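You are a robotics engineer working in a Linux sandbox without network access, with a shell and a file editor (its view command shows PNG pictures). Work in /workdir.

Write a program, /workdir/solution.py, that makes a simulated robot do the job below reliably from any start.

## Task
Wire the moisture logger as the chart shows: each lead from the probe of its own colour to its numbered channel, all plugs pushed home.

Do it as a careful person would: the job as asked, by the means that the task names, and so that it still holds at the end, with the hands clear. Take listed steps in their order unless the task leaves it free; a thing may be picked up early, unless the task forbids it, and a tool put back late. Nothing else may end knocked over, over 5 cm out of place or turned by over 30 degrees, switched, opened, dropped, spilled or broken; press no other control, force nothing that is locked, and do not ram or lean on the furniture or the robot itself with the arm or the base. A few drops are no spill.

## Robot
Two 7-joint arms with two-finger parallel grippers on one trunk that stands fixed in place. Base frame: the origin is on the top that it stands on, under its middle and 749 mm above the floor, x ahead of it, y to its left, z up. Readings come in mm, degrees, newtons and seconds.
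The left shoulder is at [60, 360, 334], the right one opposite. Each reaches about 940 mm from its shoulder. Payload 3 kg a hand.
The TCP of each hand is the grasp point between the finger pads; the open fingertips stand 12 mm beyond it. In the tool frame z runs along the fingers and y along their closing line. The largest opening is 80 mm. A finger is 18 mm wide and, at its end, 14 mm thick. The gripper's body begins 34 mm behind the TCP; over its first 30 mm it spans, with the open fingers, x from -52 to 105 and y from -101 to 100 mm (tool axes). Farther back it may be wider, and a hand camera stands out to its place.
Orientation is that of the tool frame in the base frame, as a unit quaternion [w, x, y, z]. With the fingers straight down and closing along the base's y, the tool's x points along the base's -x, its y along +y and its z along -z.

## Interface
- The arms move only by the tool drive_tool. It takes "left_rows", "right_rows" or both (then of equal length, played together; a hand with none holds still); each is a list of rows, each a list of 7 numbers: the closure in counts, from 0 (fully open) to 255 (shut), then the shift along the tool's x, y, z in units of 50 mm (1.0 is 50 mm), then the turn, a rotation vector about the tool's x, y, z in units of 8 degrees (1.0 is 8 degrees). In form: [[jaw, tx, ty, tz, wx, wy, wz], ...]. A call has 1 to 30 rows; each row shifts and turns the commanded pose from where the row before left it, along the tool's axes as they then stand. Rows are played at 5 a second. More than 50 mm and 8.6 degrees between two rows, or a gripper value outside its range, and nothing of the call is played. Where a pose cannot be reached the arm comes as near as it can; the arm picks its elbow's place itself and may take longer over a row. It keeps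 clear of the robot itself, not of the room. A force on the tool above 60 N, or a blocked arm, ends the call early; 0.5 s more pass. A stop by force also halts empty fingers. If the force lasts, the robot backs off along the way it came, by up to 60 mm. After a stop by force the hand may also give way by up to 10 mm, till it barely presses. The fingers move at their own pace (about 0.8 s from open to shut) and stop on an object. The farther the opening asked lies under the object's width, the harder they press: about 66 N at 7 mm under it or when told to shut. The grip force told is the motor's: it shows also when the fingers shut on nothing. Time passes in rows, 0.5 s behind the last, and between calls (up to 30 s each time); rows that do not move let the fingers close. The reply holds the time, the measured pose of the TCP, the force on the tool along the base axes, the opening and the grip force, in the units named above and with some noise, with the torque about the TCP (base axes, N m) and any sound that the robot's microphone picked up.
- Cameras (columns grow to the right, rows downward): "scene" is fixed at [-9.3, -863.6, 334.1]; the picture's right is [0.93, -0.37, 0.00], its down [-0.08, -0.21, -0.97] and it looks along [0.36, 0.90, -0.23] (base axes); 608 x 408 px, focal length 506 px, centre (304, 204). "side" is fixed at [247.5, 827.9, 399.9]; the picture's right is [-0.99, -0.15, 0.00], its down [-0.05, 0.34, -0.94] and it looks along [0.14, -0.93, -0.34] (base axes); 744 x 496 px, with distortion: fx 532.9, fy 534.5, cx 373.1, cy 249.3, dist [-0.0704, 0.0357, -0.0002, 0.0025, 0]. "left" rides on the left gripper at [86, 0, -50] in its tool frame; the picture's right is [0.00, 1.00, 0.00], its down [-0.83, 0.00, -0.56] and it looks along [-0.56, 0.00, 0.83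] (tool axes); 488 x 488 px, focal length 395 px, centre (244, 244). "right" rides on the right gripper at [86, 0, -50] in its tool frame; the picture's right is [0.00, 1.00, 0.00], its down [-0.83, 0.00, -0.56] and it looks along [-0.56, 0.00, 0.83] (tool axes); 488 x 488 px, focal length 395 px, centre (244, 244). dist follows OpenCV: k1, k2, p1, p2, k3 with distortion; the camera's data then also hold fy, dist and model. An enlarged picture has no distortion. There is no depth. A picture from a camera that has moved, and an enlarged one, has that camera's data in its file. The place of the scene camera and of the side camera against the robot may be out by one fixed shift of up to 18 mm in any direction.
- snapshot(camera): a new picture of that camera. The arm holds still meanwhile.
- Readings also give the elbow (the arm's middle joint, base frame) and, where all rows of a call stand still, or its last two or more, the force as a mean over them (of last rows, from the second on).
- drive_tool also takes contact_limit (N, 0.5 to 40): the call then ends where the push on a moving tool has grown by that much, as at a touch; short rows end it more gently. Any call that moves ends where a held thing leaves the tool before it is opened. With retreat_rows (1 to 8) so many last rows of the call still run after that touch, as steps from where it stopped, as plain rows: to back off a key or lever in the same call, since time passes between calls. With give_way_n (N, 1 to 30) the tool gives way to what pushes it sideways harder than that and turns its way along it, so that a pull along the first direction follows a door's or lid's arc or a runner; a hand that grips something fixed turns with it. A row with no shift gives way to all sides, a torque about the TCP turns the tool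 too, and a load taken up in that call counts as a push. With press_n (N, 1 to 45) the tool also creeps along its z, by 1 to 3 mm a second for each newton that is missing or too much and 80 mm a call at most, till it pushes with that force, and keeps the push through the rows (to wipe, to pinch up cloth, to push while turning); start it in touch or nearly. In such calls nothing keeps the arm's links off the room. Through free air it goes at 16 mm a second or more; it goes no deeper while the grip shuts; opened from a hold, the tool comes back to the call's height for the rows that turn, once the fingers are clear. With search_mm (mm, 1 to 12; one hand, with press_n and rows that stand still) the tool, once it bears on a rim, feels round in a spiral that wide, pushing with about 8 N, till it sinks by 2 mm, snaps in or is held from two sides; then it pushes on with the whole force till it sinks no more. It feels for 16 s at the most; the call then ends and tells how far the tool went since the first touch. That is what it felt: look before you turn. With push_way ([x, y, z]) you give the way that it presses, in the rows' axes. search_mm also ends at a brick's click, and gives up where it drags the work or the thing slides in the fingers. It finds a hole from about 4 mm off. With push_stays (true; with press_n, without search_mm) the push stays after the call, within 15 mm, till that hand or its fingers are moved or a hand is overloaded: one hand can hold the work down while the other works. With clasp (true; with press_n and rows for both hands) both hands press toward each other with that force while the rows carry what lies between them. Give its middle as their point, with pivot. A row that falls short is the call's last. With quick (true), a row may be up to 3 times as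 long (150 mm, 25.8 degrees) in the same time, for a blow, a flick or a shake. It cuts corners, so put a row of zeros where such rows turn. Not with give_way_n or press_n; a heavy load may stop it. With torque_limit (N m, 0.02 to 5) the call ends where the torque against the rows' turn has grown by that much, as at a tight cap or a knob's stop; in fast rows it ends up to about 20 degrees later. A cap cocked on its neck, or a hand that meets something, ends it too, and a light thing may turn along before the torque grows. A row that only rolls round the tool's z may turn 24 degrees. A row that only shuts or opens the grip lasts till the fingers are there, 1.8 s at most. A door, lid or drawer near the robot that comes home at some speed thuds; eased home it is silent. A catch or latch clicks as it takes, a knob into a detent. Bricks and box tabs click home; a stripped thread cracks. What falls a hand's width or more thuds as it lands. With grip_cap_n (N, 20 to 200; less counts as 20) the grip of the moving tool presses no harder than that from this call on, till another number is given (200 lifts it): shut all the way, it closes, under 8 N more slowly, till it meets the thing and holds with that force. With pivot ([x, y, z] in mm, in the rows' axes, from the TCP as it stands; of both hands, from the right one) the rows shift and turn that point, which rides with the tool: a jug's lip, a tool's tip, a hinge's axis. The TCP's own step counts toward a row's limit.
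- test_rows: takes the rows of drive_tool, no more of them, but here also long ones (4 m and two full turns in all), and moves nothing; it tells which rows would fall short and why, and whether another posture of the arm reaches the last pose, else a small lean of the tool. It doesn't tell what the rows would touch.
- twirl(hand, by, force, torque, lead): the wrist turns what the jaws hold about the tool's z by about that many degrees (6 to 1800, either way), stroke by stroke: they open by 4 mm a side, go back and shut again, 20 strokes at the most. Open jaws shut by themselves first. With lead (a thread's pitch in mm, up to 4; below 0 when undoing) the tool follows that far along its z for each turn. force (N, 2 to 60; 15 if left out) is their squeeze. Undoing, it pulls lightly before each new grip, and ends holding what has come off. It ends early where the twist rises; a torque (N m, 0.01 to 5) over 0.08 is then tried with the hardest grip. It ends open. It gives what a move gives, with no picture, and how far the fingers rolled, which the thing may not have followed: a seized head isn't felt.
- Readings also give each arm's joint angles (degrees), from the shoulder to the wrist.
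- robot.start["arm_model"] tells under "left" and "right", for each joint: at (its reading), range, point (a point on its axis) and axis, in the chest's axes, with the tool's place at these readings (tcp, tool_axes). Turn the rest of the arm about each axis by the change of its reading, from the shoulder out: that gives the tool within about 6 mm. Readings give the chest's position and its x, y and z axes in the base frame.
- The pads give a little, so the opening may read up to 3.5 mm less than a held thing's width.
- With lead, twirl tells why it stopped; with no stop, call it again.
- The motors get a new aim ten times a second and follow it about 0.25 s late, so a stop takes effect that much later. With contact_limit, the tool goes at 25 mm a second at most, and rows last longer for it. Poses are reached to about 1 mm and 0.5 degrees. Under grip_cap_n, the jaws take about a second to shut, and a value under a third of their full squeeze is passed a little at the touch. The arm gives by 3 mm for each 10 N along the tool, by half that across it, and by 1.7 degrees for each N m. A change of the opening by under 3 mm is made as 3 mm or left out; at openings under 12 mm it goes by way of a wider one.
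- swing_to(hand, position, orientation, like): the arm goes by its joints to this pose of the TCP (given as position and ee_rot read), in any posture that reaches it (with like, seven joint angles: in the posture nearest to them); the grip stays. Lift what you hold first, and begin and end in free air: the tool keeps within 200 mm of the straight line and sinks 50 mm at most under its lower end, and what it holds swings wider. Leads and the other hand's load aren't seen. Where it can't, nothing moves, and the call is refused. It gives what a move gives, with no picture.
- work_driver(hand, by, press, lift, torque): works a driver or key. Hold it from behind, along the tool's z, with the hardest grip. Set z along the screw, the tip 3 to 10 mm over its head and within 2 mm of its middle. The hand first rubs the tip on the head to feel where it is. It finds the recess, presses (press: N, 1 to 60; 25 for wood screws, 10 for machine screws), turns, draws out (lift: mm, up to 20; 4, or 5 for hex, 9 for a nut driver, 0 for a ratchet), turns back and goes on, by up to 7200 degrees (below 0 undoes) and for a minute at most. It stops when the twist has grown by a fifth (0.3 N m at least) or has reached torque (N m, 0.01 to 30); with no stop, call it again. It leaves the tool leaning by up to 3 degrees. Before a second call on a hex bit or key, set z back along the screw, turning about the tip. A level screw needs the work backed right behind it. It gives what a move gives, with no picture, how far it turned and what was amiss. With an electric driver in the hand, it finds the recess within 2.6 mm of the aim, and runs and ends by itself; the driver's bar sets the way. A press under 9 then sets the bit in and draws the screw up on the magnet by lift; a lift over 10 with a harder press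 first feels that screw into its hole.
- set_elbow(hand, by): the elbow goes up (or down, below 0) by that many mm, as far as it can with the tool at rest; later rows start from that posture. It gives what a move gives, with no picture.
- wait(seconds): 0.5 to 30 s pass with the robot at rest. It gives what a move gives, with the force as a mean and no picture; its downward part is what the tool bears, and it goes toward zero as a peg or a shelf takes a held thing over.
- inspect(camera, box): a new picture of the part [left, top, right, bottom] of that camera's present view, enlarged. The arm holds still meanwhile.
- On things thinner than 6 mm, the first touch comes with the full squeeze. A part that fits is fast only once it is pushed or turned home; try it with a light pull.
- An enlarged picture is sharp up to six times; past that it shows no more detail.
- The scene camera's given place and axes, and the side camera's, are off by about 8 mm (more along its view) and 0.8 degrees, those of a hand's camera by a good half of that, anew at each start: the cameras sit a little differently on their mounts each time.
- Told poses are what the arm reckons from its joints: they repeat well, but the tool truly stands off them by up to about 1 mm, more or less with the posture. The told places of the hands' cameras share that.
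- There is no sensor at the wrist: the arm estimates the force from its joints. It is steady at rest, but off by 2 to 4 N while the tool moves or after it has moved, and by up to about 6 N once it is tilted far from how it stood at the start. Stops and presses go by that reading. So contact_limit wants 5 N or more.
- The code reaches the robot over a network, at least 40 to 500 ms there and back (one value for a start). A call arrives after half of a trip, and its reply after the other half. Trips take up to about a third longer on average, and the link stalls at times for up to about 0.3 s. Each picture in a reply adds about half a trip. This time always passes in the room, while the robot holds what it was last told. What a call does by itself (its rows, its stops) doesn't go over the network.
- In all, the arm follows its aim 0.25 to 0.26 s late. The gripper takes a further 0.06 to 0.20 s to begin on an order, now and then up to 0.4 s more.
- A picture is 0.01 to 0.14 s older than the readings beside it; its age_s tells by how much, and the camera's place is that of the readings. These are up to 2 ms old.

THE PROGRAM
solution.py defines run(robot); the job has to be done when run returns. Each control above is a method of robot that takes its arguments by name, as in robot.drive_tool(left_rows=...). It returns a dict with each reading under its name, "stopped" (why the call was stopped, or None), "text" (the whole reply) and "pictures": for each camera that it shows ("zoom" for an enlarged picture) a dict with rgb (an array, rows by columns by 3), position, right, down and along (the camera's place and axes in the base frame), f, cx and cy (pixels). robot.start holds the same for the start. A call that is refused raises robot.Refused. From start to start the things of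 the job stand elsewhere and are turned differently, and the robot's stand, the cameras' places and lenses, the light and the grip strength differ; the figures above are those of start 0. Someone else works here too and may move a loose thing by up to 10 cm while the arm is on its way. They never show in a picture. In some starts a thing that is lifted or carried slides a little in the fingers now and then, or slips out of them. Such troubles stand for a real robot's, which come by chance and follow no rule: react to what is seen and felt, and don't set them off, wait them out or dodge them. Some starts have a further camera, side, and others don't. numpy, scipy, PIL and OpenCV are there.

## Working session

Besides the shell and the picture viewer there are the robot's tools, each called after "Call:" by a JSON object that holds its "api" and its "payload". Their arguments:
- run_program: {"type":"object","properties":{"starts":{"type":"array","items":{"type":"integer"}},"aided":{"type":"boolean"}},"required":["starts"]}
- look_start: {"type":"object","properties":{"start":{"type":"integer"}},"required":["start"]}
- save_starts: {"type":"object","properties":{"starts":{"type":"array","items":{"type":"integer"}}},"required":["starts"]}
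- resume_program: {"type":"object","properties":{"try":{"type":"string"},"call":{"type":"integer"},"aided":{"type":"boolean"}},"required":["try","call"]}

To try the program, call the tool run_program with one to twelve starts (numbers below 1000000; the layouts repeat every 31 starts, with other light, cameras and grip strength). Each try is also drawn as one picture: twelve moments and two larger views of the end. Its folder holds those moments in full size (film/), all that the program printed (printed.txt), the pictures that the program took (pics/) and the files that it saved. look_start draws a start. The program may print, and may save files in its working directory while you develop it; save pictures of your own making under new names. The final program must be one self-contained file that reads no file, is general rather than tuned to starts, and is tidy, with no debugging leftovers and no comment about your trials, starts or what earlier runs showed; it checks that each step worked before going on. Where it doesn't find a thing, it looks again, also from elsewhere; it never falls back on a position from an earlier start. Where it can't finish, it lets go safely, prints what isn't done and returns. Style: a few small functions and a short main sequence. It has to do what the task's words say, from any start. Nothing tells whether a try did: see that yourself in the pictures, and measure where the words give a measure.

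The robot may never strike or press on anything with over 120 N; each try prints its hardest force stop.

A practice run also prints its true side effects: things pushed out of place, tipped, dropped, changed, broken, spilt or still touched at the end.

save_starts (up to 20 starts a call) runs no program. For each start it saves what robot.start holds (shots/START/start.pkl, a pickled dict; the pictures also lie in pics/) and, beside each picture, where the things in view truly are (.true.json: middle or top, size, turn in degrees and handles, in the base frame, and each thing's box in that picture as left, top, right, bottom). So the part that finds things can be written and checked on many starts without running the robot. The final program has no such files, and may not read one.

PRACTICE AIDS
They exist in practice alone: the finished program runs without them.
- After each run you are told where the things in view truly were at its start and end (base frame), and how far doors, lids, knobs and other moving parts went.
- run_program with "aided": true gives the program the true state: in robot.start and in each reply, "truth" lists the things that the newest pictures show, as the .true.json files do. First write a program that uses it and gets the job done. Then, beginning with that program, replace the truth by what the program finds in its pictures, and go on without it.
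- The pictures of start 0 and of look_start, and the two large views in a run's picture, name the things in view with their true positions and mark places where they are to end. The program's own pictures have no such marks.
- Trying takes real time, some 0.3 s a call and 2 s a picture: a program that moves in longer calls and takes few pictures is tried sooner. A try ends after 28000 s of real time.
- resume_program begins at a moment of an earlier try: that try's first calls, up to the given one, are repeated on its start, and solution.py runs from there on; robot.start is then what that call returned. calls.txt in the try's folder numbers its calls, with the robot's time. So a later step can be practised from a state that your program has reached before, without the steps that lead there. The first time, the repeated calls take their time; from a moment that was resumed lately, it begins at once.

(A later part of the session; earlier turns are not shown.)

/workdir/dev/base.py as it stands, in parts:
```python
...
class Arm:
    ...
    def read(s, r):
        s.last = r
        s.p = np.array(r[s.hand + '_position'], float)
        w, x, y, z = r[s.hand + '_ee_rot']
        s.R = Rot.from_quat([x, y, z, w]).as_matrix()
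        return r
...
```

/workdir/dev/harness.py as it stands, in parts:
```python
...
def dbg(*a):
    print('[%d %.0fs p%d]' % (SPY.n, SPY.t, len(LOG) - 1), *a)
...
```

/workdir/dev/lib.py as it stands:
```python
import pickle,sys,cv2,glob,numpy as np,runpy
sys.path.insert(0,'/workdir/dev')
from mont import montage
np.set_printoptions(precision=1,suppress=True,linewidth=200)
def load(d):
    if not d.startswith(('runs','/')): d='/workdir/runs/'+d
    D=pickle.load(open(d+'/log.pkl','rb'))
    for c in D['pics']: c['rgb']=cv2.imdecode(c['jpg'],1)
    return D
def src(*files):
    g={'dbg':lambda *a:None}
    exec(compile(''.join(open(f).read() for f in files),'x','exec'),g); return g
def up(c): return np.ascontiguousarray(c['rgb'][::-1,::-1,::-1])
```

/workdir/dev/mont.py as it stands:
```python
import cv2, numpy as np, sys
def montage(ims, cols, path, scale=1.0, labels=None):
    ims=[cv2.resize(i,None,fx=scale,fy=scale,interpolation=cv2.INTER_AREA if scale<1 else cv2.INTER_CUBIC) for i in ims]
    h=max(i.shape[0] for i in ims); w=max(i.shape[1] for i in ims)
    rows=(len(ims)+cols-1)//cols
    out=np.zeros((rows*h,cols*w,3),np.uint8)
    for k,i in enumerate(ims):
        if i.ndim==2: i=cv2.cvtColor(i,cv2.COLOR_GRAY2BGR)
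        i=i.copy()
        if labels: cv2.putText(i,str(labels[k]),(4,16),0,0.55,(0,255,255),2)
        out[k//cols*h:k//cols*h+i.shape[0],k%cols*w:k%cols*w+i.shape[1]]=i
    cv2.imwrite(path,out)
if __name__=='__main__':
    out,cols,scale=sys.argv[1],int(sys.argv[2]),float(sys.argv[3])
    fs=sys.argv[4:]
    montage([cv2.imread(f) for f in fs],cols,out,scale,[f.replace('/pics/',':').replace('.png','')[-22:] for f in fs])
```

View /workdir/v/a.png

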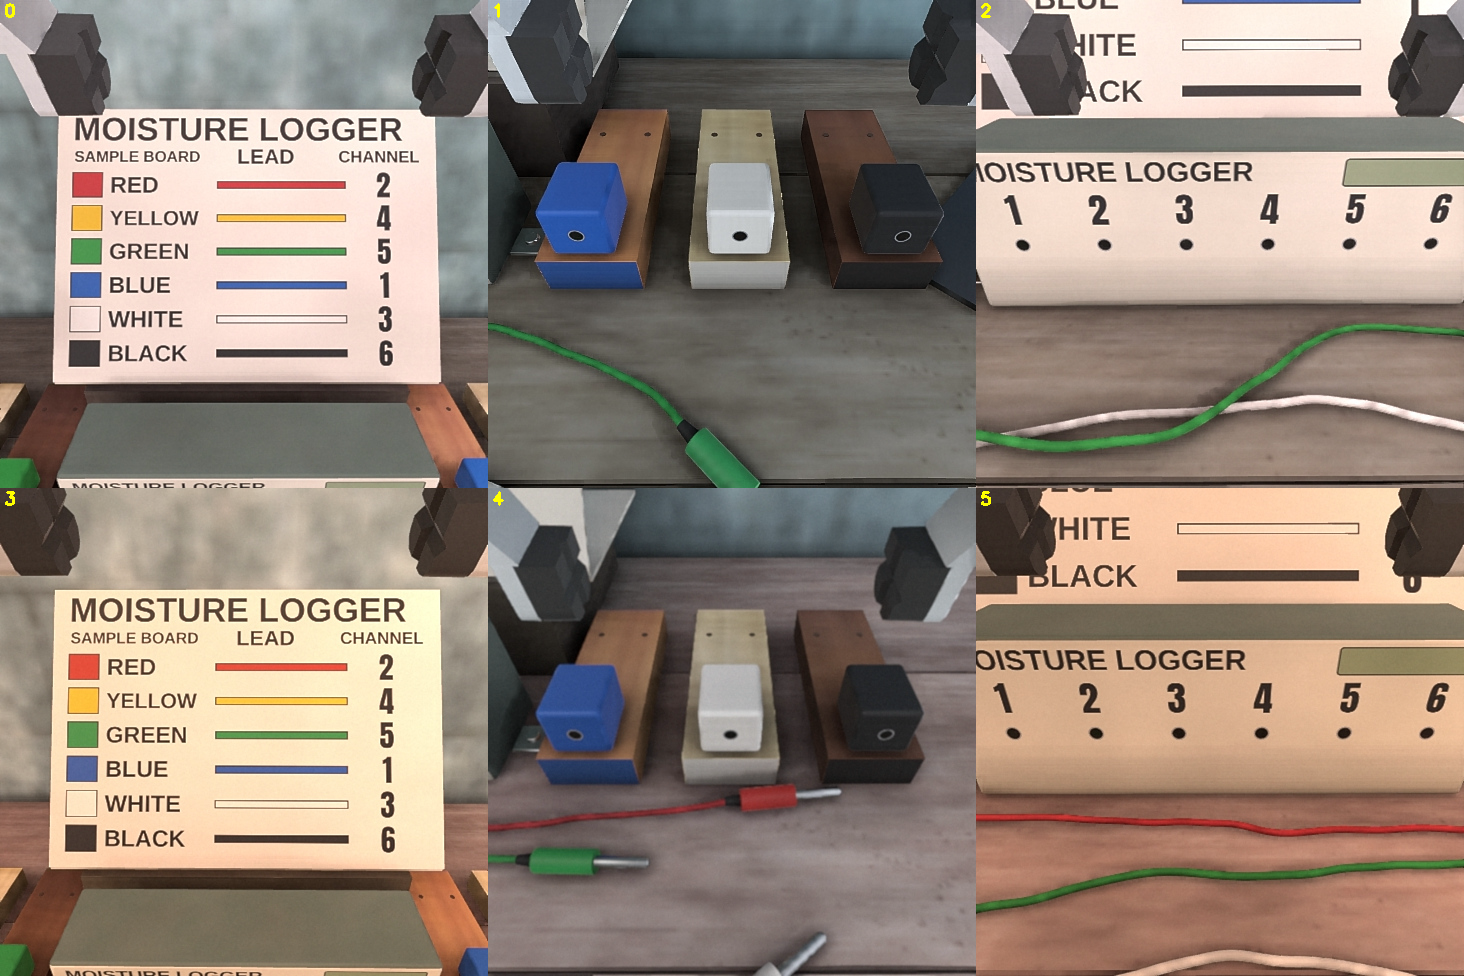

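```bash
cd /workdir && cp src/a_base.py dev/old_base.py && cat > src/a_base.py <<'E'
"""Wire the moisture logger: every lead from the probe of its colour to the channel on the chart.

Lengths are in mm and angles in degrees. Places are in the bench frame unless they are called base.
"""
import itertools
from collections import namedtuple

import cv2
import numpy as np
from scipy import ndimage
from scipy.optimize import least_squares, linear_sum_assignment
from scipy.spatial.transform import Rotation

COLOURS = ("red", "yellow", "green", "blue", "white", "black")
WHITE, BLACK, TABLE, UNSEEN = 4, 5, 6, 7
# The log of each colour's red, green and blue against the table's.
TINTS = np.array([[0.1, -0.8, -0.7], [0.35, 0.2, -0.9], [-0.8, 0.0, -0.4],
                  [-0.8, -0.35, 0.3], [0.3, 0.4, 0.45], [-0.8, -0.7, -0.6]])
UP = np.array([0.0, 0.0, 1.0])

SOCKET_HEIGHT = 48.0
CHANNEL_PLACES = 120.0 - 48.0 * np.arange(6)
BARREL_RADIUS = 7.0
BARREL_HALF = 17.0
PIN_LENGTH = 30.0
CORD_LENGTH = 460.0

CAMERA_PLACE = np.array([86.4, 0.0, -50.5])
CAMERA_WAY = np.array([-0.5625, 0.0, 0.8268])
LOOK_DOWN = -34.0
TRAVEL_HEIGHT = 340.0


# ---------------------------------------------------------------- geometry

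def heading(yaw):
    yaw = np.radians(yaw)
    return np.stack([np.cos(yaw), np.sin(yaw), 0 * yaw], -1)


def yaw_of(way):
    return np.degrees(np.arctan2(way[..., 1], way[..., 0]))


def wrap(angle, low=-180.0):
    return (angle - low) % 360.0 + low


def length(way):
    return np.linalg.norm(way, axis=-1)


def grid(*ranges):
    return np.stack(np.meshgrid(*ranges, indexing="ij"), -1).squeeze().astype(float)


def disc(radius):
    steps = np.arange(-int(radius), int(radius) + 1)
    return (length(grid(steps, steps)) <= radius).astype(np.uint8)


def tool_axes(yaw, lean=0.0, flip=0.0):
    """Fingers down, leaning to point toward yaw. The camera is behind them, or ahead with a flip of 180."""
    return Rotation.from_euler("ZYZ", [yaw, 180.0 - lean, flip], degrees=True).as_matrix()


def viewpoint(target, distance, yaw, lean):
    """The tool pose at which the hand's camera has the target in the middle of its picture."""
    axes = tool_axes(yaw, lean)
    return target - axes @ (CAMERA_PLACE + distance * CAMERA_WAY), axes


class Bench:
    """The work's frame: on the table under the middle of the logger's face, x into it, y to the left."""

    def __init__(self, origin=(0, 0, 0), yaw=0.0):
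        self.set(origin, yaw)

    def set(self, origin, yaw):
        self.origin, self.yaw = np.array(origin, float), yaw
        self.axes = np.array([heading(yaw), heading(yaw + 90), UP])

    def base(self, points):
        return self.origin + points @ self.axes

    def local(self, points):
        return (points - self.origin) @ self.axes.T


class View:
    """A hand camera's picture. The arm's mount is the camera's shift and turn from its told place."""

    def __init__(self, picture, arm):
        self.picture, self.arm, self.rgb = picture, arm, picture["rgb"]

    def camera(self):
        axes = np.array([self.picture[way] for way in ("right", "down", "along")]).T
        turn = Rotation.from_rotvec(self.arm.mount[3:], degrees=True).as_matrix()
        place = self.picture["position"] + axes @ self.arm.mount[:3]
        return self.arm.bench.local(place), self.arm.bench.axes @ axes @ turn

    def project(self, points):
        place, axes = self.camera()
        seen = (points - place) @ axes
        centre = np.array([self.picture["cx"], self.picture["cy"]]) - 0.5
        return seen[..., :2] / np.maximum(seen[..., 2:], 1.0) * self.picture["f"] + centre

    def sample(self, points):
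        """The colours at a grid of points; NaN outside the picture and behind the open fingers."""
        image = self.rgb.astype(np.float32)
        image[-160:, :145] = image[-160:, -145:] = np.nan
        pixels = np.clip(self.project(points), -9, 9999).astype(np.float32)
        return cv2.remap(image, pixels, None, cv2.INTER_LINEAR, borderValue=(np.nan,) * 3)
E
cat > src/c_rig.py <<'E'


# ---------------------------------------------------------------- logger, probes and chart

def find_probe_row(views):
    """A rough bench frame (base origin and yaw) from the row of the four gaudy probes, or None."""
    points = grid(np.arange(-200, 1000, 3), np.arange(-800, 800, 3), 58)
    hues = ((0, 12, 0.55), (47, 13, 0.65), (138, 30, 0.4), (222, 20, 0.45))
    blobs = [[] for _ in hues]
    for view in views:
        rgb = np.nan_to_num(view.sample(view.arm.bench.local(points)))
        hue, saturation, value = cv2.split(cv2.cvtColor(rgb, cv2.COLOR_RGB2HSV))
        for found, (middle, spread, least) in zip(blobs, hues):
            mask = (abs(wrap(hue - middle)) < spread) & (saturation > least) & (value > 45)
            labels, count = ndimage.label(ndimage.distance_transform_edt(ndimage.binary_fill_holes(mask)) > 4)
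            found += [points[labels == k + 1].mean(0) for k in range(count)]
    best, least_bend = None, 25.0
    for four in map(np.array, itertools.product(*blobs)):
        middle = four.mean(0)
        _, (_, bend, _), (way, _, _) = np.linalg.svd(four - middle)
        along = np.sort((four - middle) @ way)
        gaps = np.diff(along)
        if gaps.min() > 60 and 350 < gaps.max() < 520 and bend < least_bend:
            inward = np.cross(way, UP) * np.sign(np.cross(way, UP) @ middle)
            logger = middle + way * (along[gaps.argmax()] + gaps.max() / 2)
            best, least_bend = (logger - 16 * inward - 63 * UP, yaw_of(inward)), bend
    return best


def find_holes(view, left, right, leeway, count):
    """The clearest holes in a stretch of the sockets' plane, from left to right, or None."""
    points = grid(0, np.arange(right, left, 0.5), SOCKET_HEIGHT + np.arange(-leeway - 7, leeway + 7, 0.5))
    shade = np.log(np.nan_to_num(view.sample(points)).sum(-1) + 20)
    ring = disc(12) - np.pad(disc(10), 2)
    contrast = cv2.erode(shade, ring, borderValue=0) - cv2.dilate(shade, disc(3))
    labels, found = ndimage.label(contrast > 0.12)
    blobs = [np.where(labels == k + 1, contrast - 0.12, 0) for k in range(found)]
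    holes = [np.tensordot(blob, points, 2) / blob.sum() for blob in sorted(blobs, key=np.sum)[-count:]]
    return np.array(sorted(holes, key=lambda hole: -hole[1])) if found >= count else None


def sight_channels(view):
    """Where the logger's six sockets are in the picture, or None."""
    holes = find_holes(view, 165, -165, 30, 6)
    if holes is None or abs(np.diff(holes, 2, axis=0)).max() > 3:
        return None
    return view.project(holes)


def adjust(arms, sightings):
    """Fit the bench frame and both cameras' mounts to all sightings of the logger's sockets."""
    bench = arms[0].bench

    def misfit(guess):
        bench.set(guess[:3], guess[3])
        arms[0].mount, arms[1].mount = guess[4:].reshape(2, 6)
        errors = [view.project(grid(0, CHANNEL_PLACES, SOCKET_HEIGHT)) - seen for view, seen in sightings]
        return np.append(errors, [arm.mount / [8, 8, 10, 1, 1, 1] for arm in arms])

    misfit(least_squares(misfit, np.r_[bench.origin, bench.yaw, arms[0].mount, arms[1].mount]).x)


def name_colours(samples):
    """Which colour each of six samples is, given that every colour occurs once."""
    tints = np.log(np.array(samples) + 8.0)
    return linear_sum_assignment(length((tints - tints.mean(0))[:, None] - (TINTS - TINTS.mean(0))) ** 2)[1]


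def glyphs(shade):
    """The box and the size-free shape of every printed character in a grey picture."""
    ink = 1 - shade / cv2.morphologyEx(shade + 1, cv2.MORPH_CLOSE, disc(12))
    boxes = ndimage.find_objects(ndimage.label(ink > 0.35)[0])
    return [(box, cv2.resize(ink[box] / ink[box].max(), (12, 20), interpolation=cv2.INTER_AREA).ravel())
            for box in boxes if ink[box].shape[0] > 16 and 5 < ink[box].shape[1] < ink[box].shape[0]]


def read_chart(chart, logger):
    """For each colour the logger's socket that bears the number printed in that colour's row, or None."""
    numbers = []
    for place in CHANNEL_PLACES:
        label = logger.sample(grid(0, place - np.arange(-14, 14, 0.6), SOCKET_HEIGHT + np.arange(37, 8, -0.6)))
        numbers += [shape for _, shape in glyphs(np.nan_to_num(label).mean(-1).T)]
    rgb = chart.rgb[::-1, ::-1].astype(np.float32)
    shade = rgb.mean(-1)
    labels, _ = ndimage.label(shade > 0.8 * np.median(shade[180:330, 150:340]))
    sheet = ndimage.binary_fill_holes(labels == np.bincount(labels[180:330, 150:340].ravel()).argmax())
    rows = []
    for (down, across), shape in glyphs(shade):
        row = (down.start + down.stop) // 2
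        if sheet[down, across].all():
            left, right = np.flatnonzero(sheet[row])[[0, -1]]
            swatch = int(left + 0.085 * (right - left))
            if across.start > left + 0.8 * (right - left):
                rows.append((rgb[row - 4:row + 5, swatch - 4:swatch + 5].mean((0, 1)), shape))
    if len(rows) < 6 or len(numbers) != 6:
        return None
    swatches, shapes = map(np.array, zip(*rows[-6:]))
    unlikeness = 1 - np.corrcoef(shapes, numbers)[:6, 6:]
    chosen = linear_sum_assignment(unlikeness)
    dbg('chart', unlikeness[chosen].max(), np.sort(unlikeness.ravel())[6])
    return dict(zip(name_colours(swatches), CHANNEL_PLACES[chosen[1]])) if unlikeness[chosen].max() < 0.35 else None
E
cat > dev/t1.py <<'E'
from lib import *
from types import SimpleNamespace as NS
G=src('src/a_base.py','src/c_rig.py'); G['dbg']=print; globals().update(G)
for d in sys.argv[1:]:
    D=load(d); b=Bench(); arms={h:NS(bench=b,mount=np.zeros(6)) for h in('left','right')}
    V=lambda tag:[View(c,arms[c['cam']]) for c in D['pics'] if c['tag']==tag]
    b.set(*find_probe_row(V('first'))); print(d,b.origin,b.yaw,D['bench'])
    S=[]
    for v in V('cal'):
        s=sight_channels(v)
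        if s is None: print('miss',end=' '); continue
        S.append((v,s)); adjust(list(arms.values()),S)
    print(len(S),b.origin,b.yaw,[a.mount for a in arms.values()],D['mounts'],np.std([v.project(grid(0,CHANNEL_PLACES,48))-s for v,s in S]))
    for v in V('probes'):
        s=np.sign(v.camera()[0][1]); print(find_holes(v,s*310+140,s*310-140,4,3).ravel())
    for v in V('chart'): print({int(k):int(x) for k,x in read_chart(v,S[0][0]).items()})
E
python3 dev/t1.py 008_start1 008_start3 008_start5 008_start10
```

```text
008_start1 [447.9  30.9  -5. ] -43.973332992862176 (array([446.6,  38.9,  -4.8]), np.float64(-46.736011800832))
10 [446.5  38.8  -4.9] -46.73952027671149 [array([ 5.5, -0.5, -1.2, -0.3, -0.3,  0. ]), array([ 6.2, -3.9,  3.4,  0.3, -0.2, -0.2])] {'left': array([ 5.5, -0.5, -1.1, -0.4, -0.3,  0. ]), 'right': array([ 6.3, -3.9,  3.5,  0.3, -0.2, -0.2])} 0.34369083453495397
[  0.  400.3  46.7   0.  309.8  46.7   0.  219.2  46.9]
[   0.  -220.4   49.     0.  -310.    48.9    0.  -399.1   48.7]
chart 0.12334553800554837 0.4667997163321419
{0: 72, 1: -24, 2: -72, 3: 120, 4: 24, 5: -120}
chart 0.1366026050193725 0.41490657510170514
{0: 72, 1: -24, 2: -72, 3: 120, 4: 24, 5: -120}
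008_start3 [ 493.2 -109.1   -5. ] 3.5711986014202886 (array([ 487.4, -109.2,   -0.8]), np.float64(3.0536826177125524))
10 [ 487.4 -112.6   -1. ] 3.0359650982641457 [array([-1. ,  3.3,  3.7,  0.2, -0.2, -0. ]), array([-4.6, -1.7, -4.5,  0.3,  0.1,  0.2])] {'left': array([ 2.1,  2.4,  3.8, -0. , -0.1, -0. ]), 'right': array([-1.2, -1.4, -4.5,  0.3,  0.1,  0.2])} 0.2430135256420672
[  0.  400.5  47.6   0.  310.3  47.6   0.  220.   47.6]Traceback (most recent call last):
  File "/workdir/dev/t1.py", line 15, in <module>
    s=np.sign(v.camera()[0][1]); print(find_holes(v,s*310+140,s*310-140,4,3).ravel())
                                       ^^^^^^^^^^^^^^^^^^^^^^^^^^^^^^^^^^^^^^^^^^^
AttributeError: 'NoneType' object has no attribute 'ravel'
```

```bash
cd /workdir && cat > dev/t2.py <<'E'
from lib import *
from types import SimpleNamespace as NS
G=src('src/a_base.py','src/c_rig.py'); G['dbg']=print; globals().update(G)
def calib(d):
    D=load(d); b=Bench(); arms={h:NS(bench=b,mount=np.zeros(6)) for h in('left','right')}
    V=lambda tag:[View(c,arms[c['cam']]) for c in D['pics'] if c['tag']==tag]
    b.set(*find_probe_row(V('first')))
    S=[]
    for v in V('cal'):
        S.append((v,sight_channels(v))); adjust(list(arms.values()),S)
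    return V,b
if __name__=='__main__':
  ims=[]
  for d in sys.argv[1:]:
    V,b=calib(d)
    for v in V('probes'):
        s=np.sign(v.camera()[0][1]); ims.append(np.hstack([np.nan_to_num(v.sample(grid(0,s*y-np.arange(-12,12,.125),48-np.arange(-12,12,.125)))).transpose(1,0,2)[...,::-1] for y in(220,310,400)]).astype(np.uint8))
        print(ims[-1][96,480:560:4].sum(-1))
  montage(ims,2,'v/a.png',1,list(range(8)))
E
python3 dev/t2.py 008_start1 008_start3 008_start5 008_start10
```

```text
[ 86  85  83  91 118 200 350 458 416 350 324 327 327 324 326 330 334 331 325 322]
[ 69  68  82  85  76 118 267 375 224 103 119 116 116 119 122 122 119 122 122 120]
[ 79  76  79  64  75 139 270 375 327 259 236 240 247 249 247 242 235 235 242 245]
[ 70  65  69  70  70  88 147 233 292 227 135 101  97 100  97 100 109 101 110 107]
[ 73  69  66  64  62  86 155 262 320 285 242 237 240 246 246 246 245 245 246 245]
[ 64  65  70  82 109 161 223 261 249 180 130 110 105 105 108 111 111 111 111 111]
[ 67  70  66  61  62  90  66  19 300 350 254 213 223 219 215 221 221 224 218 219]
[ 65  61  58  49  61  58  56  73 201 291 201  90 102 101 102 102  98  96  99 106]
```

View /workdir/v/a.png

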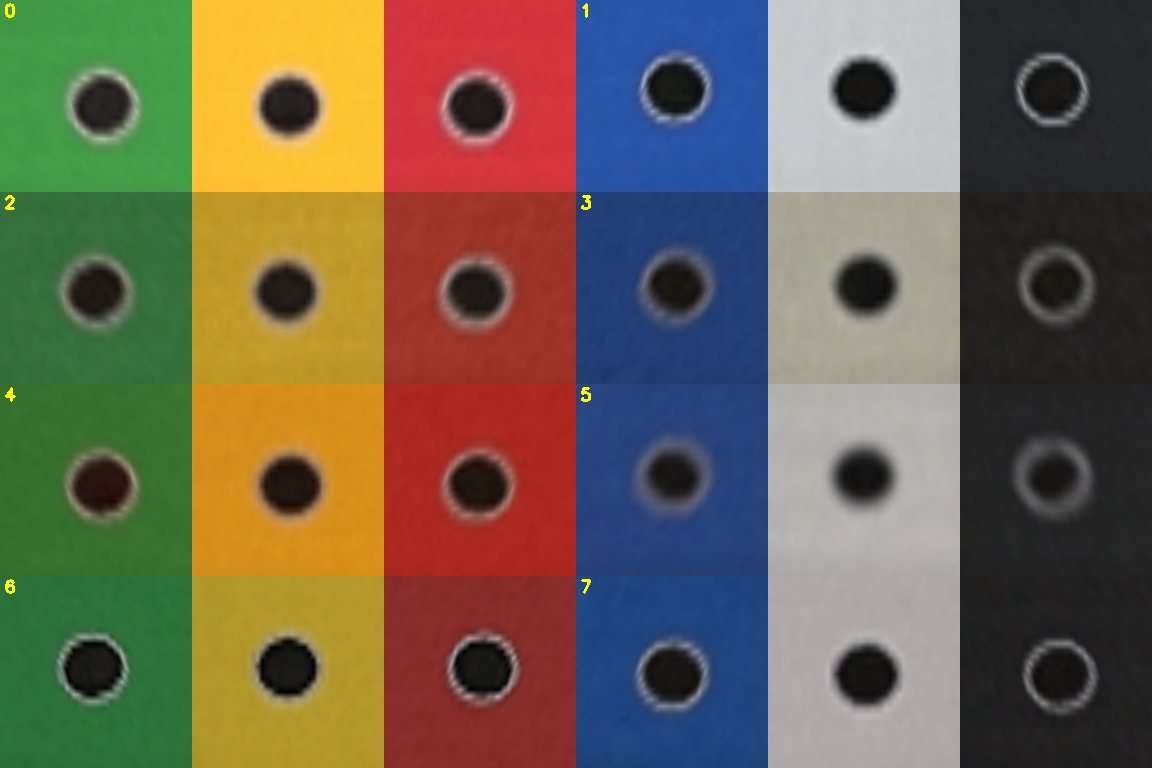

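```bash
cd /workdir && python3 - <<'E'
s=open('src/c_rig.py').read()
s=s.replace("""    ring = disc(12) - np.pad(disc(10), 2)
    contrast = cv2.erode(shade, ring, borderValue=0) - cv2.dilate(shade, disc(3))""","""    ring = disc(10) - np.pad(disc(8), 2)
    contrast = cv2.erode(cv2.dilate(shade, disc(2)), ring, borderValue=0) - cv2.dilate(shade, disc(3))""").replace("0.12)","0.25)").replace("- 0.12,","- 0.25,")
open('src/c_rig.py','w').write(s)
E
python3 dev/t1.py 008_start1 008_start3 008_start5 008_start10 | cut -c1-170
cat > src/d_table.py <<'E'


# ---------------------------------------------------------------- leads on the table

FIELD = grid(np.arange(-460, -4), np.arange(-600, 600), 6)
Plug = namedtuple("Plug", "colour place yaw")


def cells(points):
    """The index of points in a map of the field."""
    index = np.clip(np.rint(points - FIELD[0, 0])[..., :2], 0, np.subtract(FIELD.shape[:2], 1)).astype(int)
    return index[..., 0], index[..., 1]


def tint_map(views):
    """The field from above, each spot from the nearest camera, as tints against the table around it."""
    tints, nearest = np.full(FIELD.shape, np.nan, np.float32), np.full(FIELD.shape[:2], np.inf)
    for view in views:
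        rgb = view.sample(FIELD)
        coarse = rgb[2::4, 2::4]
        coarse = np.where(np.isnan(coarse), np.nanmedian(coarse, (0, 1)), coarse).astype(np.uint8)
        table = cv2.resize(cv2.medianBlur(coarse, 21), FIELD.shape[1::-1])
        distance = length(FIELD - view.camera()[0])
        better = (distance < nearest) & ~np.isnan(rgb[..., 0])
        tints[better], nearest[better] = np.log((rgb + 8) / (table + 8.0))[better], distance[better]
    return tints
E
cat > dev/t3.py <<'E'
from t2 import *
import time
globals().update(src('src/a_base.py','src/c_rig.py','src/d_table.py'))
ims=[]
for d in sys.argv[1:]:
    V,b=calib(d); t=time.time(); T=tint_map(V('top')); print(time.time()-t)
    ims.append(np.clip(np.nan_to_num(T,nan=-9)*130+128,0,255).astype(np.uint8)[::-1,::-1,::-1][:420,130:-130])
    tr={tuple(t['centre']):t for v in V('top') for t in v.picture['truth'] if 'plug' in t['name']}
    out={}
    for t in tr.values():
        c=b.local(np.array(t['centre'])); w=heading(t['yaw']-90-b.yaw); w*=np.sign(w[1]*c[1]); P=c-10*w+grid(np.arange(-13,14),np.arange(-4,5),0)@np.array([w,np.cross(UP,w),UP])
        out.setdefault(t['name'][:3],[]).append(np.rint(T[cells(P)].mean((0,1))*100).astype(int).tolist())
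    print(str(sorted(out.items())).replace(', ',','))
montage(ims,2,'v/a.png',1,sys.argv[1:])
E
python3 dev/t3.py 008_start1 008_start3 008_start5 008_start10
```

```text
008_start1 [447.9  30.9  -5. ] -43.973332992862176 (array([446.6,  38.9,  -4.8]), np.float64(-46.736011800832))
10 [446.5  38.8  -4.9] -46.737957082347634 [array([ 5.5, -0.5, -1.2, -0.3, -0.3,  0. ]), array([ 6.2, -3.9,  3.4,  0.3, -0.2, -0.2])] {'left': array([ 5.5, -0.5, -1.1, -0
[  0.  400.3  46.6   0.  309.8  46.7   0.  219.2  46.9]
[   0.  -220.4   48.9    0.  -310.    48.9    0.  -399.3   48.8]
chart 0.12378675297963615 0.46669019070875195
{0: 72, 1: -24, 2: -72, 3: 120, 4: 24, 5: -120}
chart 0.13732200556486396 0.4138004186540668
{0: 72, 1: -24, 2: -72, 3: 120, 4: 24, 5: -120}
008_start3 [ 493.2 -109.1   -5. ] 3.5711986014202886 (array([ 487.4, -109.2,   -0.8]), np.float64(3.0536826177125524))
10 [ 487.4 -112.6   -1. ] 3.0320343609268217 [array([-1. ,  3.3,  3.7,  0.2, -0.2, -0. ]), array([-4.5, -1.7, -4.5,  0.3,  0.1,  0.2])] {'left': array([ 2.1,  2.4,  3.8, 
[  0.  400.6  47.5   0.  310.3  47.6   0.  220.   47.6]
[   0.  -220.5   48.3    0.  -310.3   48.4    0.  -399.9   48.5]
chart 0.1278025899225047 0.42090042563350116
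{0: 72, 1: -24, 2: -72, 3: 120, 4: 24, 5: -120}
chart 0.17382775556305208 0.4410089906483179
{0: 72, 1: -24, 2: -72, 3: 120, 4: 24, 5: -120}
008_start5 [487.  -39.8  -5. ] -3.8327701395002722 (array([478.9, -37.9,  -1. ]), np.float64(-3.307145555567611))
10 [479.3 -37.9  -1.2] -3.373440435394398 [array([-1.5, -3.5,  7.3,  0.1,  0.5, -0.1]), array([ 1.6,  0.2, -7.9,  0.1, -0.3,  0. ])] {'left': array([-1.9, -3.4,  7. ,  0.
[  0.  400.2  47.4   0.  309.7  47.3   0.  219.3  47.3]
[   0.  -220.1   48.5    0.  -309.9   48.5    0.  -399.6   48.4]
chart 0.14113297957944448 0.39294916118455014
{0: 72, 1: -24, 2: -72, 3: 120, 4: 24, 5: -120}
chart 0.1014531233665874 0.4040771197461569
{0: 72, 1: -24, 2: -72, 3: 120, 4: 24, 5: -120}
008_start10 [453.6  47.8  -5. ] -42.628866324748074 (array([453.2,  51.6,  -3.6]), np.float64(-43.79980299124543))
10 [453.1  51.6  -3.6] -43.78418951526519 [array([-0.5, -0.8,  6. , -0.1,  0.1,  0. ]), array([-0.9, -0.1,  0.7, -0.1,  0.2,  0.4])] {'left': array([-0.5, -0.8,  6. , -0.
[  0.  399.8  48.6   0.  310.1  48.6   0.  220.5  48.5]
[   0.  -220.    47.7    0.  -310.3   47.6    0.  -400.5   47.6]
chart 0.13709443090497175 0.4375391976029086
{0: 72, 1: -24, 2: -72, 3: 120, 4: 24, 5: -120}
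chart 0.12850098108734997 0.3857466261233746
{0: 72, 1: -24, 2: -72, 3: 120, 4: 24, 5: -120}
0.243483304977417
[('bla',[[-45,-38,-29]]),('blu',[[-52,-10,52],[-32,7,74]]),('gre',[[-48,25,-13],[-56,27,-6]]),('red',[[57,-22,-23],[53,-19,-26]]),('whi',[[65,78,88],[66,72,79]]),('yel',[[60,54,-29],[42,35,-58]])]
0.20116376876831055
[('blu',[[-79,-25,25],[-91,-19,39]]),('gre',[[-9223372036854775808,-9223372036854775808,-9223372036854775808],[-85,8,-51]]),('red',[[19,-63,-41],[40,-20,2]]),('whi',[[40,50,53],[47,57,60]]),('yel',[[45,35,-46],[40,27,-72]])]
0.2131052017211914
[('blu',[[-73,-15,40],[-69,-20,31]]),('gre',[[-60,25,-20],[-9223372036854775808,-9223372036854775808,-9223372036854775808]]),('red',[[21,-63,-60],[32,-21,-17]]),('whi',[[32,51,54],[38,48,49]]),('yel',[[28,29,-78],[25,20,-65]])]
0.19857192039489746
[('blu',[[-64,-26,38],[-61,-6,54]]),('gre',[[-13,51,20],[-74,13,-29]]),('red',[[28,-57,-73],[43,-48,-45]]),('whi',[[-9223372036854775808,-9223372036854775808,-9223372036854775808],[52,57,57]]),('yel',[[35,26,-72],[32,19,-93]])]/workdir/dev/t3.py:12: RuntimeWarning: invalid value encountered in cast
  out.setdefault(t['name'][:3],[]).append(np.rint(T[cells(P)].mean((0,1))*100).astype(int).tolist())
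```

View /workdir/v/a.png

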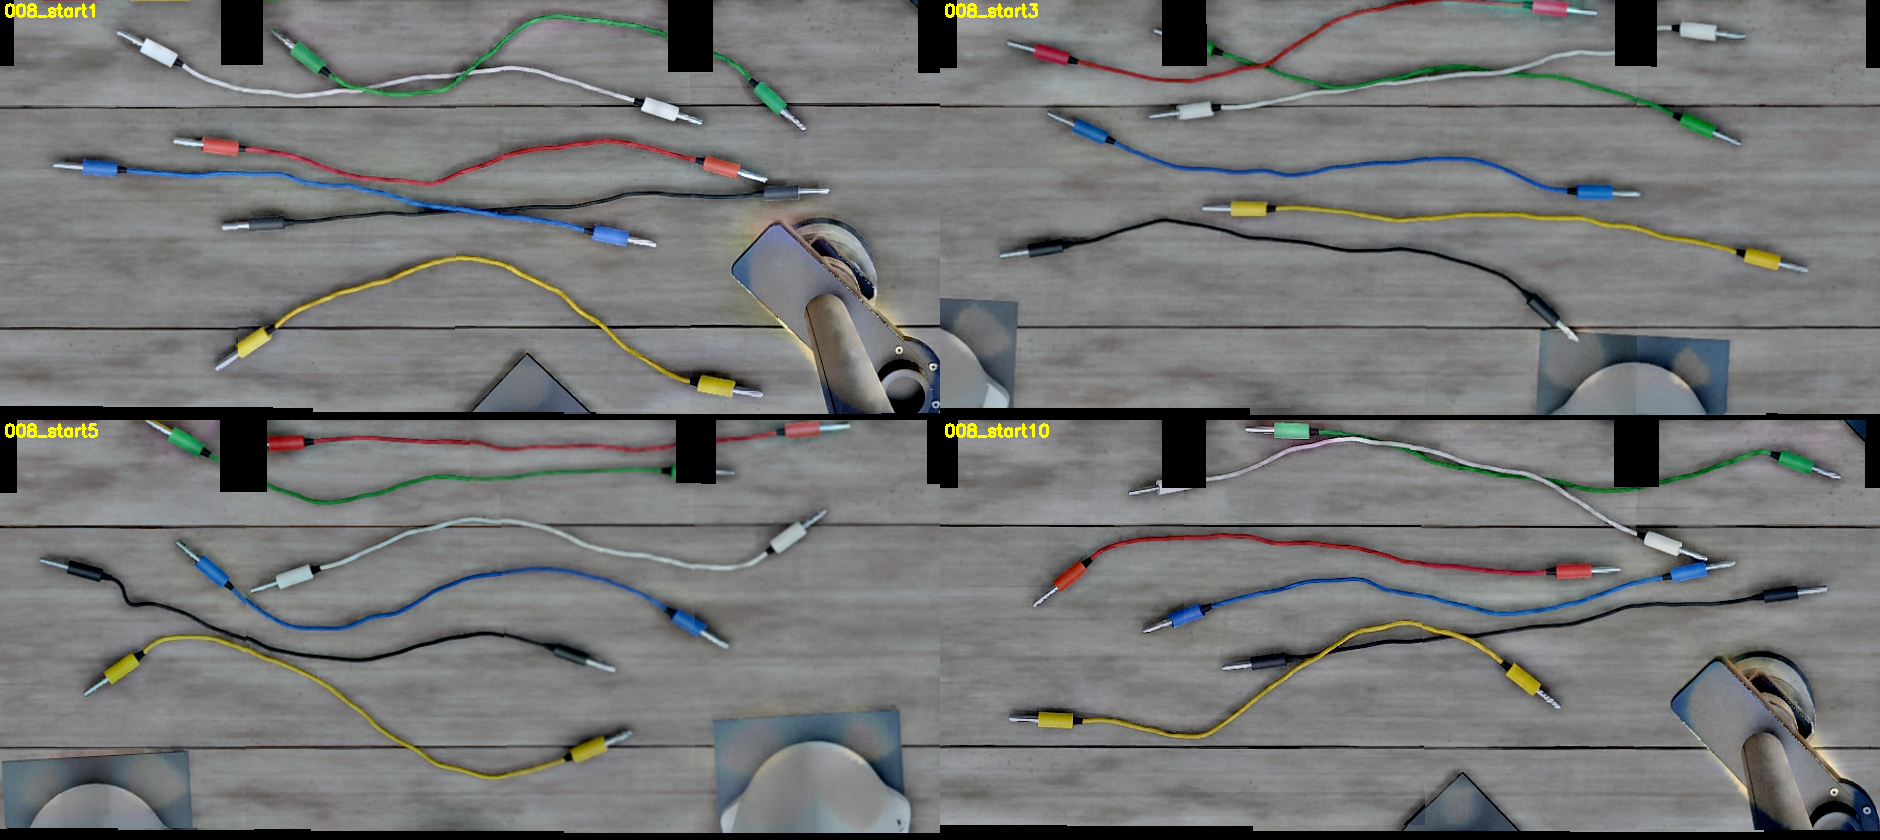

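```bash
cd /workdir && cat > src/b_arm.py <<'E'


# ---------------------------------------------------------------- arms

class Arm:
    """One arm with its hand and camera. A pose is a place and the tool's axes as columns."""

    def __init__(self, robot, hand, bench):
        self.robot, self.hand, self.bench = robot, hand, bench
        self.side = 1 if hand == "left" else -1
        self.reply = robot.start
        self.mount = np.zeros(6)
        self.opening = 80.0
        self.parked = False
        self.other = None

    @property
    def shoulder(self):
        start = self.robot.start
        return self.bench.local(np.add(start["arm_model"][self.hand]["point"][0], start["chest position"]))

    @property
    def place(self):
        return self.bench.local(np.array(self.reply[f"{self.hand}_position"], float))

    @property
    def axes(self):
        return self.bench.axes @ Rotation.from_quat(np.roll(self.reply[f"{self.hand}_ee_rot"], -1)).as_matrix()

    def holds(self, grip):
        return grip.widths[0] < self.reply[f"{self.hand}_grip_width"] < grip.widths[1]

    def posture(self, place, axes):
        """About how far the wrist is from the shoulder at this pose, and how the last joint stands."""
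        x, y, z = (place - 207 * axes[:, 2] - self.shoulder) @ axes
        return np.hypot(np.hypot(x, y) - 88, z), wrap(-self.side * np.degrees(np.arctan2(y, -x)), -225)

    def strain(self, *poses):
        """0 where the arm goes through these poses with ease, over 1 where it can't."""
        stretch, roll = np.array([self.posture(*pose) for pose in poses]).T
        return max(0, (360 - stretch.min()) / 125, (stretch.max() - 620) / 75,
                   (abs(roll + 45).max() - 115) / 42, (np.ptp(roll) - 140) / 38)

    def rows(self, poses, step, turn_step=8.0):
        rows, place, axes = [], self.place, self.axes
        for goal, goal_axes in poses:
            turn = Rotation.from_matrix(axes.T @ goal_axes).as_rotvec(degrees=True)
            count = int(max(length(goal - place) / step, length(turn) / turn_step)) + 1
            for k in range(count):
                now = axes @ Rotation.from_rotvec(turn * k / count, degrees=True).as_matrix()
                rows.append([*((goal - place) @ now / count / 50), *(turn / count / 8)])
            place, axes = goal, goal_axes
        return rows

    def command(self, rows):
        return {f"{self.hand}_rows": [[255 * (1 - self.opening / 80), *map(float, row)] for row in rows]}

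    def drive(self, rows, **options):
        self.reply = self.robot.drive_tool(**self.command(rows), **options)
        return not self.reply["stopped"] and "out of reach" not in self.reply["text"]

    def move(self, *poses, step=45.0, **options):
        """Go through the poses in straight lines; tell whether the hand got to the last."""
        rows = self.rows(poses, step)
        return all(self.drive(rows[first:first + 30], **options) for first in range(0, len(rows), 30))

    def can_move(self, *poses):
        return "every row is in reach" in self.robot.test_rows(**self.command(self.rows(poses, 400, 90)))["text"]

    def set_fingers(self, opening, **options):
        self.opening = opening
        self.drive([np.zeros(6)], **options)

    def rise(self):
        """Go up to the height from which swings clear the work; if need be slowly, or off to one side."""
        outward = heading(yaw_of(self.place - self.shoulder))
        for step, shift in ((45, 0), (15, 0), (15, 60), (15, -60)):
            if self.place[2] < TRAVEL_HEIGHT - 30:
                above = self.place + max(0, 130 - self.place[2]) * UP
                self.move((above, self.axes), (self.overhead(above + shift * outward), self.axes), step=step)
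        return self.place[2] > 200

    def overhead(self, place):
        """The nearest place at the travel height that is within easy reach."""
        way = (place - self.shoulder) * [1, 1, 0]
        x, y, _ = self.shoulder + way * np.clip(length(way), 300, 640) / length(way)
        return np.array([x, y, max(place[2], TRAVEL_HEIGHT)])

    def swing(self, place, axes):
        """Go by the joints to a pose high over the place, with the elbow up."""
        place = self.overhead(place)
        bearing = wrap(yaw_of(place - self.shoulder) + self.bench.yaw)
        like = np.array([-self.side * bearing, 0, 0, 130, 0, 60, self.posture(place, axes)[1]])
        turn = np.roll(Rotation.from_matrix(self.bench.axes.T @ axes).as_quat(), 1)
        self.parked = False
        try:
            if self.rise():
                self.reply = self.robot.swing_to(hand=self.hand, position=self.bench.base(place).tolist(),
                                                 orientation=turn.tolist(), like=like.tolist())
        except self.robot.Refused:
            return False
        return length(self.place - place) < 10

    def park(self):
        if not self.parked:
            place = self.shoulder + 350 * heading(self.side * 80) + 80 * UP
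            self.parked = self.swing(place, tool_axes(self.side * 50, -10))

    def approach(self, place, axes):
        if self.other:
            self.other.park()
        return self.swing(place, axes)

    def look(self, place, axes):
        """A picture from this pose, or from as near to it as the arm gets."""
        if self.approach(place, axes) and length(place - self.place) > 30:
            self.move((place, axes))
        self.set_fingers(80.0)
        return View(self.robot.snapshot(camera=self.hand)["pictures"][self.hand], self)
E
cat >> src/c_rig.py <<'E'


def locate_logger(arms):
    """Set the bench frame roughly, looking from ever more places until the probes are seen."""
    views = []
    for arm in arms:
        arm.move((arm.place * [1, 1, 0] + 420 * UP, arm.axes))
    for x, y, lean in ((380, 250, -25), (300, 220, -34), (560, 300, -34), (380, 550, -25)):
        for arm in sorted(arms, key=lambda arm: arm.side * arm.place[1]):
            views.append(arm.look(np.array([x, arm.side * y, 450.0]), tool_axes(0, lean)))
        row = find_probe_row(views)
        if row:
            arms[0].bench.set(*row)
            arms[0].other, arms[1].other = arms[1], arms[0]
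            return True
    return False


def find_sockets(arms, distance):
    """Calibrate on the logger's sockets, then find the probes and read the chart: all twelve sockets, or None."""
    sightings, rows, charts = [], [], []
    for arm in arms:
        for nearer, yaw, lean in ((0, 0, 18), (10, -35, 12), (60, 0, 25), (50, 0, -8), (10, 35, 12)):
            view = arm.look(*viewpoint(SOCKET_HEIGHT * UP, distance - nearer, arm.side * yaw, lean))
            seen = sight_channels(view)
            if seen is not None:
                sightings.append((view, seen))
                adjust(arms, sightings)
        dbg(arm.hand, len(sightings), arm.mount, arm.bench.origin, round(arm.bench.yaw, 1))
        if sum(view.arm is arm for view, _ in sightings) < 3:
            return None
        charts.append(arm.look(*viewpoint(np.array([190, 0, 215]), distance + 130, 0, 28)))
        rows.append(arm.look(*viewpoint(np.array([0, arm.side * 310, SOCKET_HEIGHT]), distance - 70, 0, 8)))
    probes = [find_holes(view, y + 140, y - 140, 4, 3) for view, y in zip(rows, (310, -310))]
    readings = (read_chart(chart, view) for chart in charts for view, _ in sightings)
    channels = next(filter(None, readings), None)
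    if channels is None or any(holes is None for holes in probes):
        return None
    tops = [np.nanmean(view.sample(hole + grid(np.arange(12, 30), np.arange(-9, 10), 20)), (0, 1))
            / np.median(view.rgb[:150], (0, 1)) * 120 for view, holes in zip(rows, probes) for hole in holes]
    return ([Socket(colour, hole[1]) for colour, hole in zip(name_colours(tops), np.vstack(probes))]
            + [Socket(colour, y) for colour, y in channels.items()])
E
python3 - <<'E'
s=open('/workdir/src/c_rig.py').read()
s=s.replace('''probes and chart

def find''','''probes and chart

Socket = namedtuple("Socket", "colour y")


def find''',1)
open('/workdir/src/c_rig.py','w').write(s)
s=open('/workdir/src/a_base.py').read()
s=s.replace("WHITE, BLACK, TABLE, UNSEEN = 4, 5, 6, 7","WHITE, BLACK = 4, 5").replace("""[[0.1, -0.8, -0.7], [0.35, 0.2, -0.9], [-0.8, 0.0, -0.4],
                  [-0.8, -0.35, 0.3], [0.3, 0.4, 0.45], [-0.8, -0.7, -0.6]]""","""[[0.3, -0.55, -0.5], [0.35, 0.25, -0.7], [-0.65, 0.2, -0.25],
                  [-0.7, -0.2, 0.4], [0.45, 0.55, 0.6], [-0.8, -0.7, -0.6]]""")
open('/workdir/src/a_base.py','w').write(s)
E
cat > src/d_table.py <<'E'


# ---------------------------------------------------------------- leads on the table

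FIELD = grid(np.arange(-460, -4), np.arange(-620, 620), 6)
Plug = namedtuple("Plug", "colour place yaw")


def patch(along, across):
    """Points to either side of a line, in its own frame."""
    return grid(np.array(along), np.union1d(across, np.negative(across))).reshape(-1, 2)


def read_map(layer, place, yaw, points):
    """The mean of a map of the field over a patch, for any number of places and yaws."""
    spots = (place[..., None, :] + points[:, :1] * heading(yaw)[..., None, :]
             + points[:, 1:] * heading(yaw + 90)[..., None, :] - FIELD[0, 0])
    return ndimage.map_coordinates(layer, [spots[..., 0], spots[..., 1]], order=1).mean(-1)


def tint_map(views, filled):
    """The field from above, each spot from the nearest camera, as tints against the table around it."""
    tints, nearest = np.zeros(FIELD.shape, np.float32), np.full(FIELD.shape[:2], np.inf)
    for view in views:
        rgb, rays = view.sample(FIELD), view.camera()[0] - FIELD
        raised = FIELD + rays * (SOCKET_HEIGHT - 6) / rays[..., 2:]
        for socket in filled:
            rgb[(raised[..., 0] > -48) & (abs(raised[..., 1] - socket.y) < 11)] = np.nan
        better = (length(rays) < nearest) & ~np.isnan(rgb[..., 0])
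        if better[2::4, 2::4].any():
            coarse = rgb[2::4, 2::4]
            coarse = np.where(np.isnan(coarse), np.nanmedian(coarse, (0, 1)), coarse).astype(np.uint8)
            table = cv2.resize(cv2.medianBlur(coarse, 25), FIELD.shape[1::-1])
            tints[better] = np.log((rgb[better] + 8) / (table[better] + 8.0))
            nearest[better] = length(rays[better])
    return tints


def colour_layers(tints):
    """For each colour a map, from 0 to 1, of how surely a spot shows it."""
    light = tints.mean(-1)
    hues = TINTS[:4] - TINTS[:4].mean(1, keepdims=True)
    gaudy = np.moveaxis(tints @ (hues.T / length(hues)).astype(np.float32), -1, 0)
    gaudy = np.clip((gaudy - 0.14) / 0.16, 0, 1) * (gaudy == gaudy.max(0))
    without_seams = cv2.morphologyEx(light, cv2.MORPH_CLOSE, disc(1.5))
    plain = np.clip([(light - 0.12) / 0.18, (-without_seams - 0.18) / 0.25], 0, 1)
    return np.concatenate([gaudy, plain * (1 - gaudy.max(0))])


class Table:
    """What lies before the logger: the loose plugs, and maps of where leads are in the way."""
    BARREL = patch(range(-15, 16, 3), [0, 3, 6])
    BESIDE = np.vstack([patch(range(-15, 16, 3), [8.5]), patch([-22, -19, 19, 22], [6, 7])])
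    PIN = patch(range(19, 45, 2), [0, 1])
    SLEEVE = patch(range(-24, -18), [0, 2])
    CORD = patch(range(-40, -28, 2), [0, 1])

    def __init__(self, views, filled):
        self.views = views
        self.layers = colour_layers(tint_map(views, filled))
        self.plugs = [plug for colour in range(6)
                      for plug in self.find_plugs(colour, 2 - sum(socket.colour == colour for socket in filled))]
        self.leads = (self.layers.max(0) > 0.7).astype(np.float32)
        self.barrels = np.zeros_like(self.leads)
        for plug in self.plugs:
            for reach, width in ((11, 13), (44, 6), (-24, 7), (-11, 13)):
                ends = np.rint([plug.place, plug.place + reach * heading(plug.yaw)] - FIELD[0, 0]).astype(int)
                cv2.line(self.barrels, ends[0, 1::-1].tolist(), ends[1, 1::-1].tolist(), plug.colour + 1, width)

    def likeness(self, colour, place, yaw):
        parts = ((colour, self.BARREL, 1), (colour, self.BESIDE, -0.7), (colour, self.CORD, 0.2),
                 (WHITE, self.PIN, 0.25), (BLACK, self.SLEEVE, 0.3))
        return sum(weight * read_map(self.layers[layer], place, yaw, part) for layer, part, weight in parts)

    def best_fit(self, colour, places, yaws):
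        scores = self.likeness(colour, places[:, None], yaws[None])
        k, j = np.unravel_index(scores.argmax(), scores.shape)
        return scores[k, j], Plug(colour, places[k], wrap(yaws[j]))

    def find_plugs(self, colour, count):
        """Up to so many plugs of a colour; a plug's place is the middle of its barrel, its yaw that of its pin."""
        places = FIELD[::3, ::3][cv2.blur(self.layers[colour], (11, 11))[::3, ::3] > 0.6]
        for _ in range(count):
            if len(places):
                score, plug = self.best_fit(colour, places, np.arange(0, 360, 12))
                for step in (1.0, 0.3):
                    steps = step * np.arange(-3, 4)
                    near = plug.place + grid(steps, steps, 0).reshape(-1, 3)
                    score, plug = self.best_fit(colour, near, plug.yaw + 2.5 * steps)
                places = places[length(places - plug.place) > 25]
                dbg_score(plug, score)
                if score > 0.8:
                    yield plug

    def trace_cord(self, plug):
        """Clearly seen spots of a plug's cord: how far from the plug, the place and the yaw toward the plug."""
        layer, place, yaw, unseen = self.layers[plug.colour], plug.place - 25 * heading(plug.yaw), plug.yaw, 0
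        turns = np.arange(-40, 41, 4)
        for behind in range(30, 400, 5):
            scores = read_map(layer, place, yaw + turns, patch(range(-16, -3, 2), [0, 1, 2]))
            yaw = yaw + turns[np.argmax(scores - (turns / 60) ** 2)]
            place = place - 5 * heading(yaw)
            unseen = 0 if read_map(layer, place, yaw, patch([-5, 0, 5], [0, 1])) > 0.7 else unseen + 5
            if unseen > 80:
                return
            if not unseen and behind >= 45 and behind % 15 == 0:
                yield behind, place, wrap(yaw)

    def free_spots(self, plug):
        """Places to lay a plug down, the roomiest and nearest first."""
        room = ndimage.distance_transform_edt(cv2.blur(self.leads * (self.layers[plug.colour] < 0.5), (4, 4)) < 0.6)
        spots, room = FIELD[::20, ::20].reshape(-1, 3), room[::20, ::20].ravel()
        away = length(spots - plug.place)
        cost = away / 12 + abs(spots[:, 1]) / 25 - np.minimum(room, 40)
        usable = (away > 45) & (room > 12) & (abs(spots[:, 0] + 230) < 110) & (abs(spots[:, 1]) < 450)
        return spots[usable][np.argsort(cost[usable])]
E
cat > dev/t3.py <<'E'
from t2 import *
import time
G=src('src/a_base.py','src/c_rig.py','src/d_table.py'); SC=[]; G['dbg_score']=lambda p,s:SC.append((p,s)); globals().update(G)
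exec(open('dev/draw.py').read())
ims=[]
for d in sys.argv[1:]:
    V,b=calib(d); t=time.time(); SC.clear(); T=Table(V('top')+V('first'),[]); print(time.time()-t,[round(float(s),2) for p,s in SC])
    SC.clear(); [list(T.find_plugs(c,3)) for c in range(6)]
    ims.append(draw_table(T,[],SC,True)[:420,150:-150])
montage(ims,2,'v/a.png',1,sys.argv[1:])
E
cat > dev/draw.py <<'E'
def draw_table(T, filled, scores, cords=False):
    im = np.ascontiguousarray(np.clip(tint_map(T.views, filled) * 130 + 128, 0, 255).astype(np.uint8)[::-1, ::-1, ::-1])
    for p, s in scores:
        if s > 0.5:
            cv2.line(im, _px(p.place), _px(p.place + 47 * heading(p.yaw)), (255, 0, 255), 1); cv2.circle(im, _px(p.place), 2, (255, 0, 255), -1)
            cv2.putText(im, '%s%.2f' % ('rygbwk'[p.colour], s), _px(p.place + [-22, 15, 0]), 0, 0.4, (255, 255, 0), 1)
    for p in T.plugs if cords else []:
        for _, q, _ in T.trace_cord(p): cv2.circle(im, _px(q), 1, (255, 255, 0) if p.yaw > 0 else (255, 0, 255), -1)
    return im
def _px(p): return int(round(FIELD[-1, -1, 1] - p[1])), int(round(FIELD[-1, -1, 0] - p[0]))
E
python3 dev/t3.py 008_start1 008_start3 008_start5 008_start10
```

```text
1.258051872253418 [1.58, 1.53, 1.44, 1.42, 1.6, 1.6, 1.6, 1.63, 1.72, 1.52, 1.3, 1.22]
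1.1377580165863037 [1.61, 1.13, 1.65, 1.47, 1.61, 1.6, 1.54, 1.59, 1.45, 1.6, 1.33, 1.14]
0.9224147796630859 [1.41, 1.53, 1.38, 1.36, 1.54, 1.57, 1.59, 1.49, 1.34, 1.55, 1.33, 1.14]
1.5937769412994385 [1.67, 1.66, 1.46, 1.5, 1.56, 1.66, 1.61, 1.51, 1.67, 1.52, 1.21, 1.07]
```

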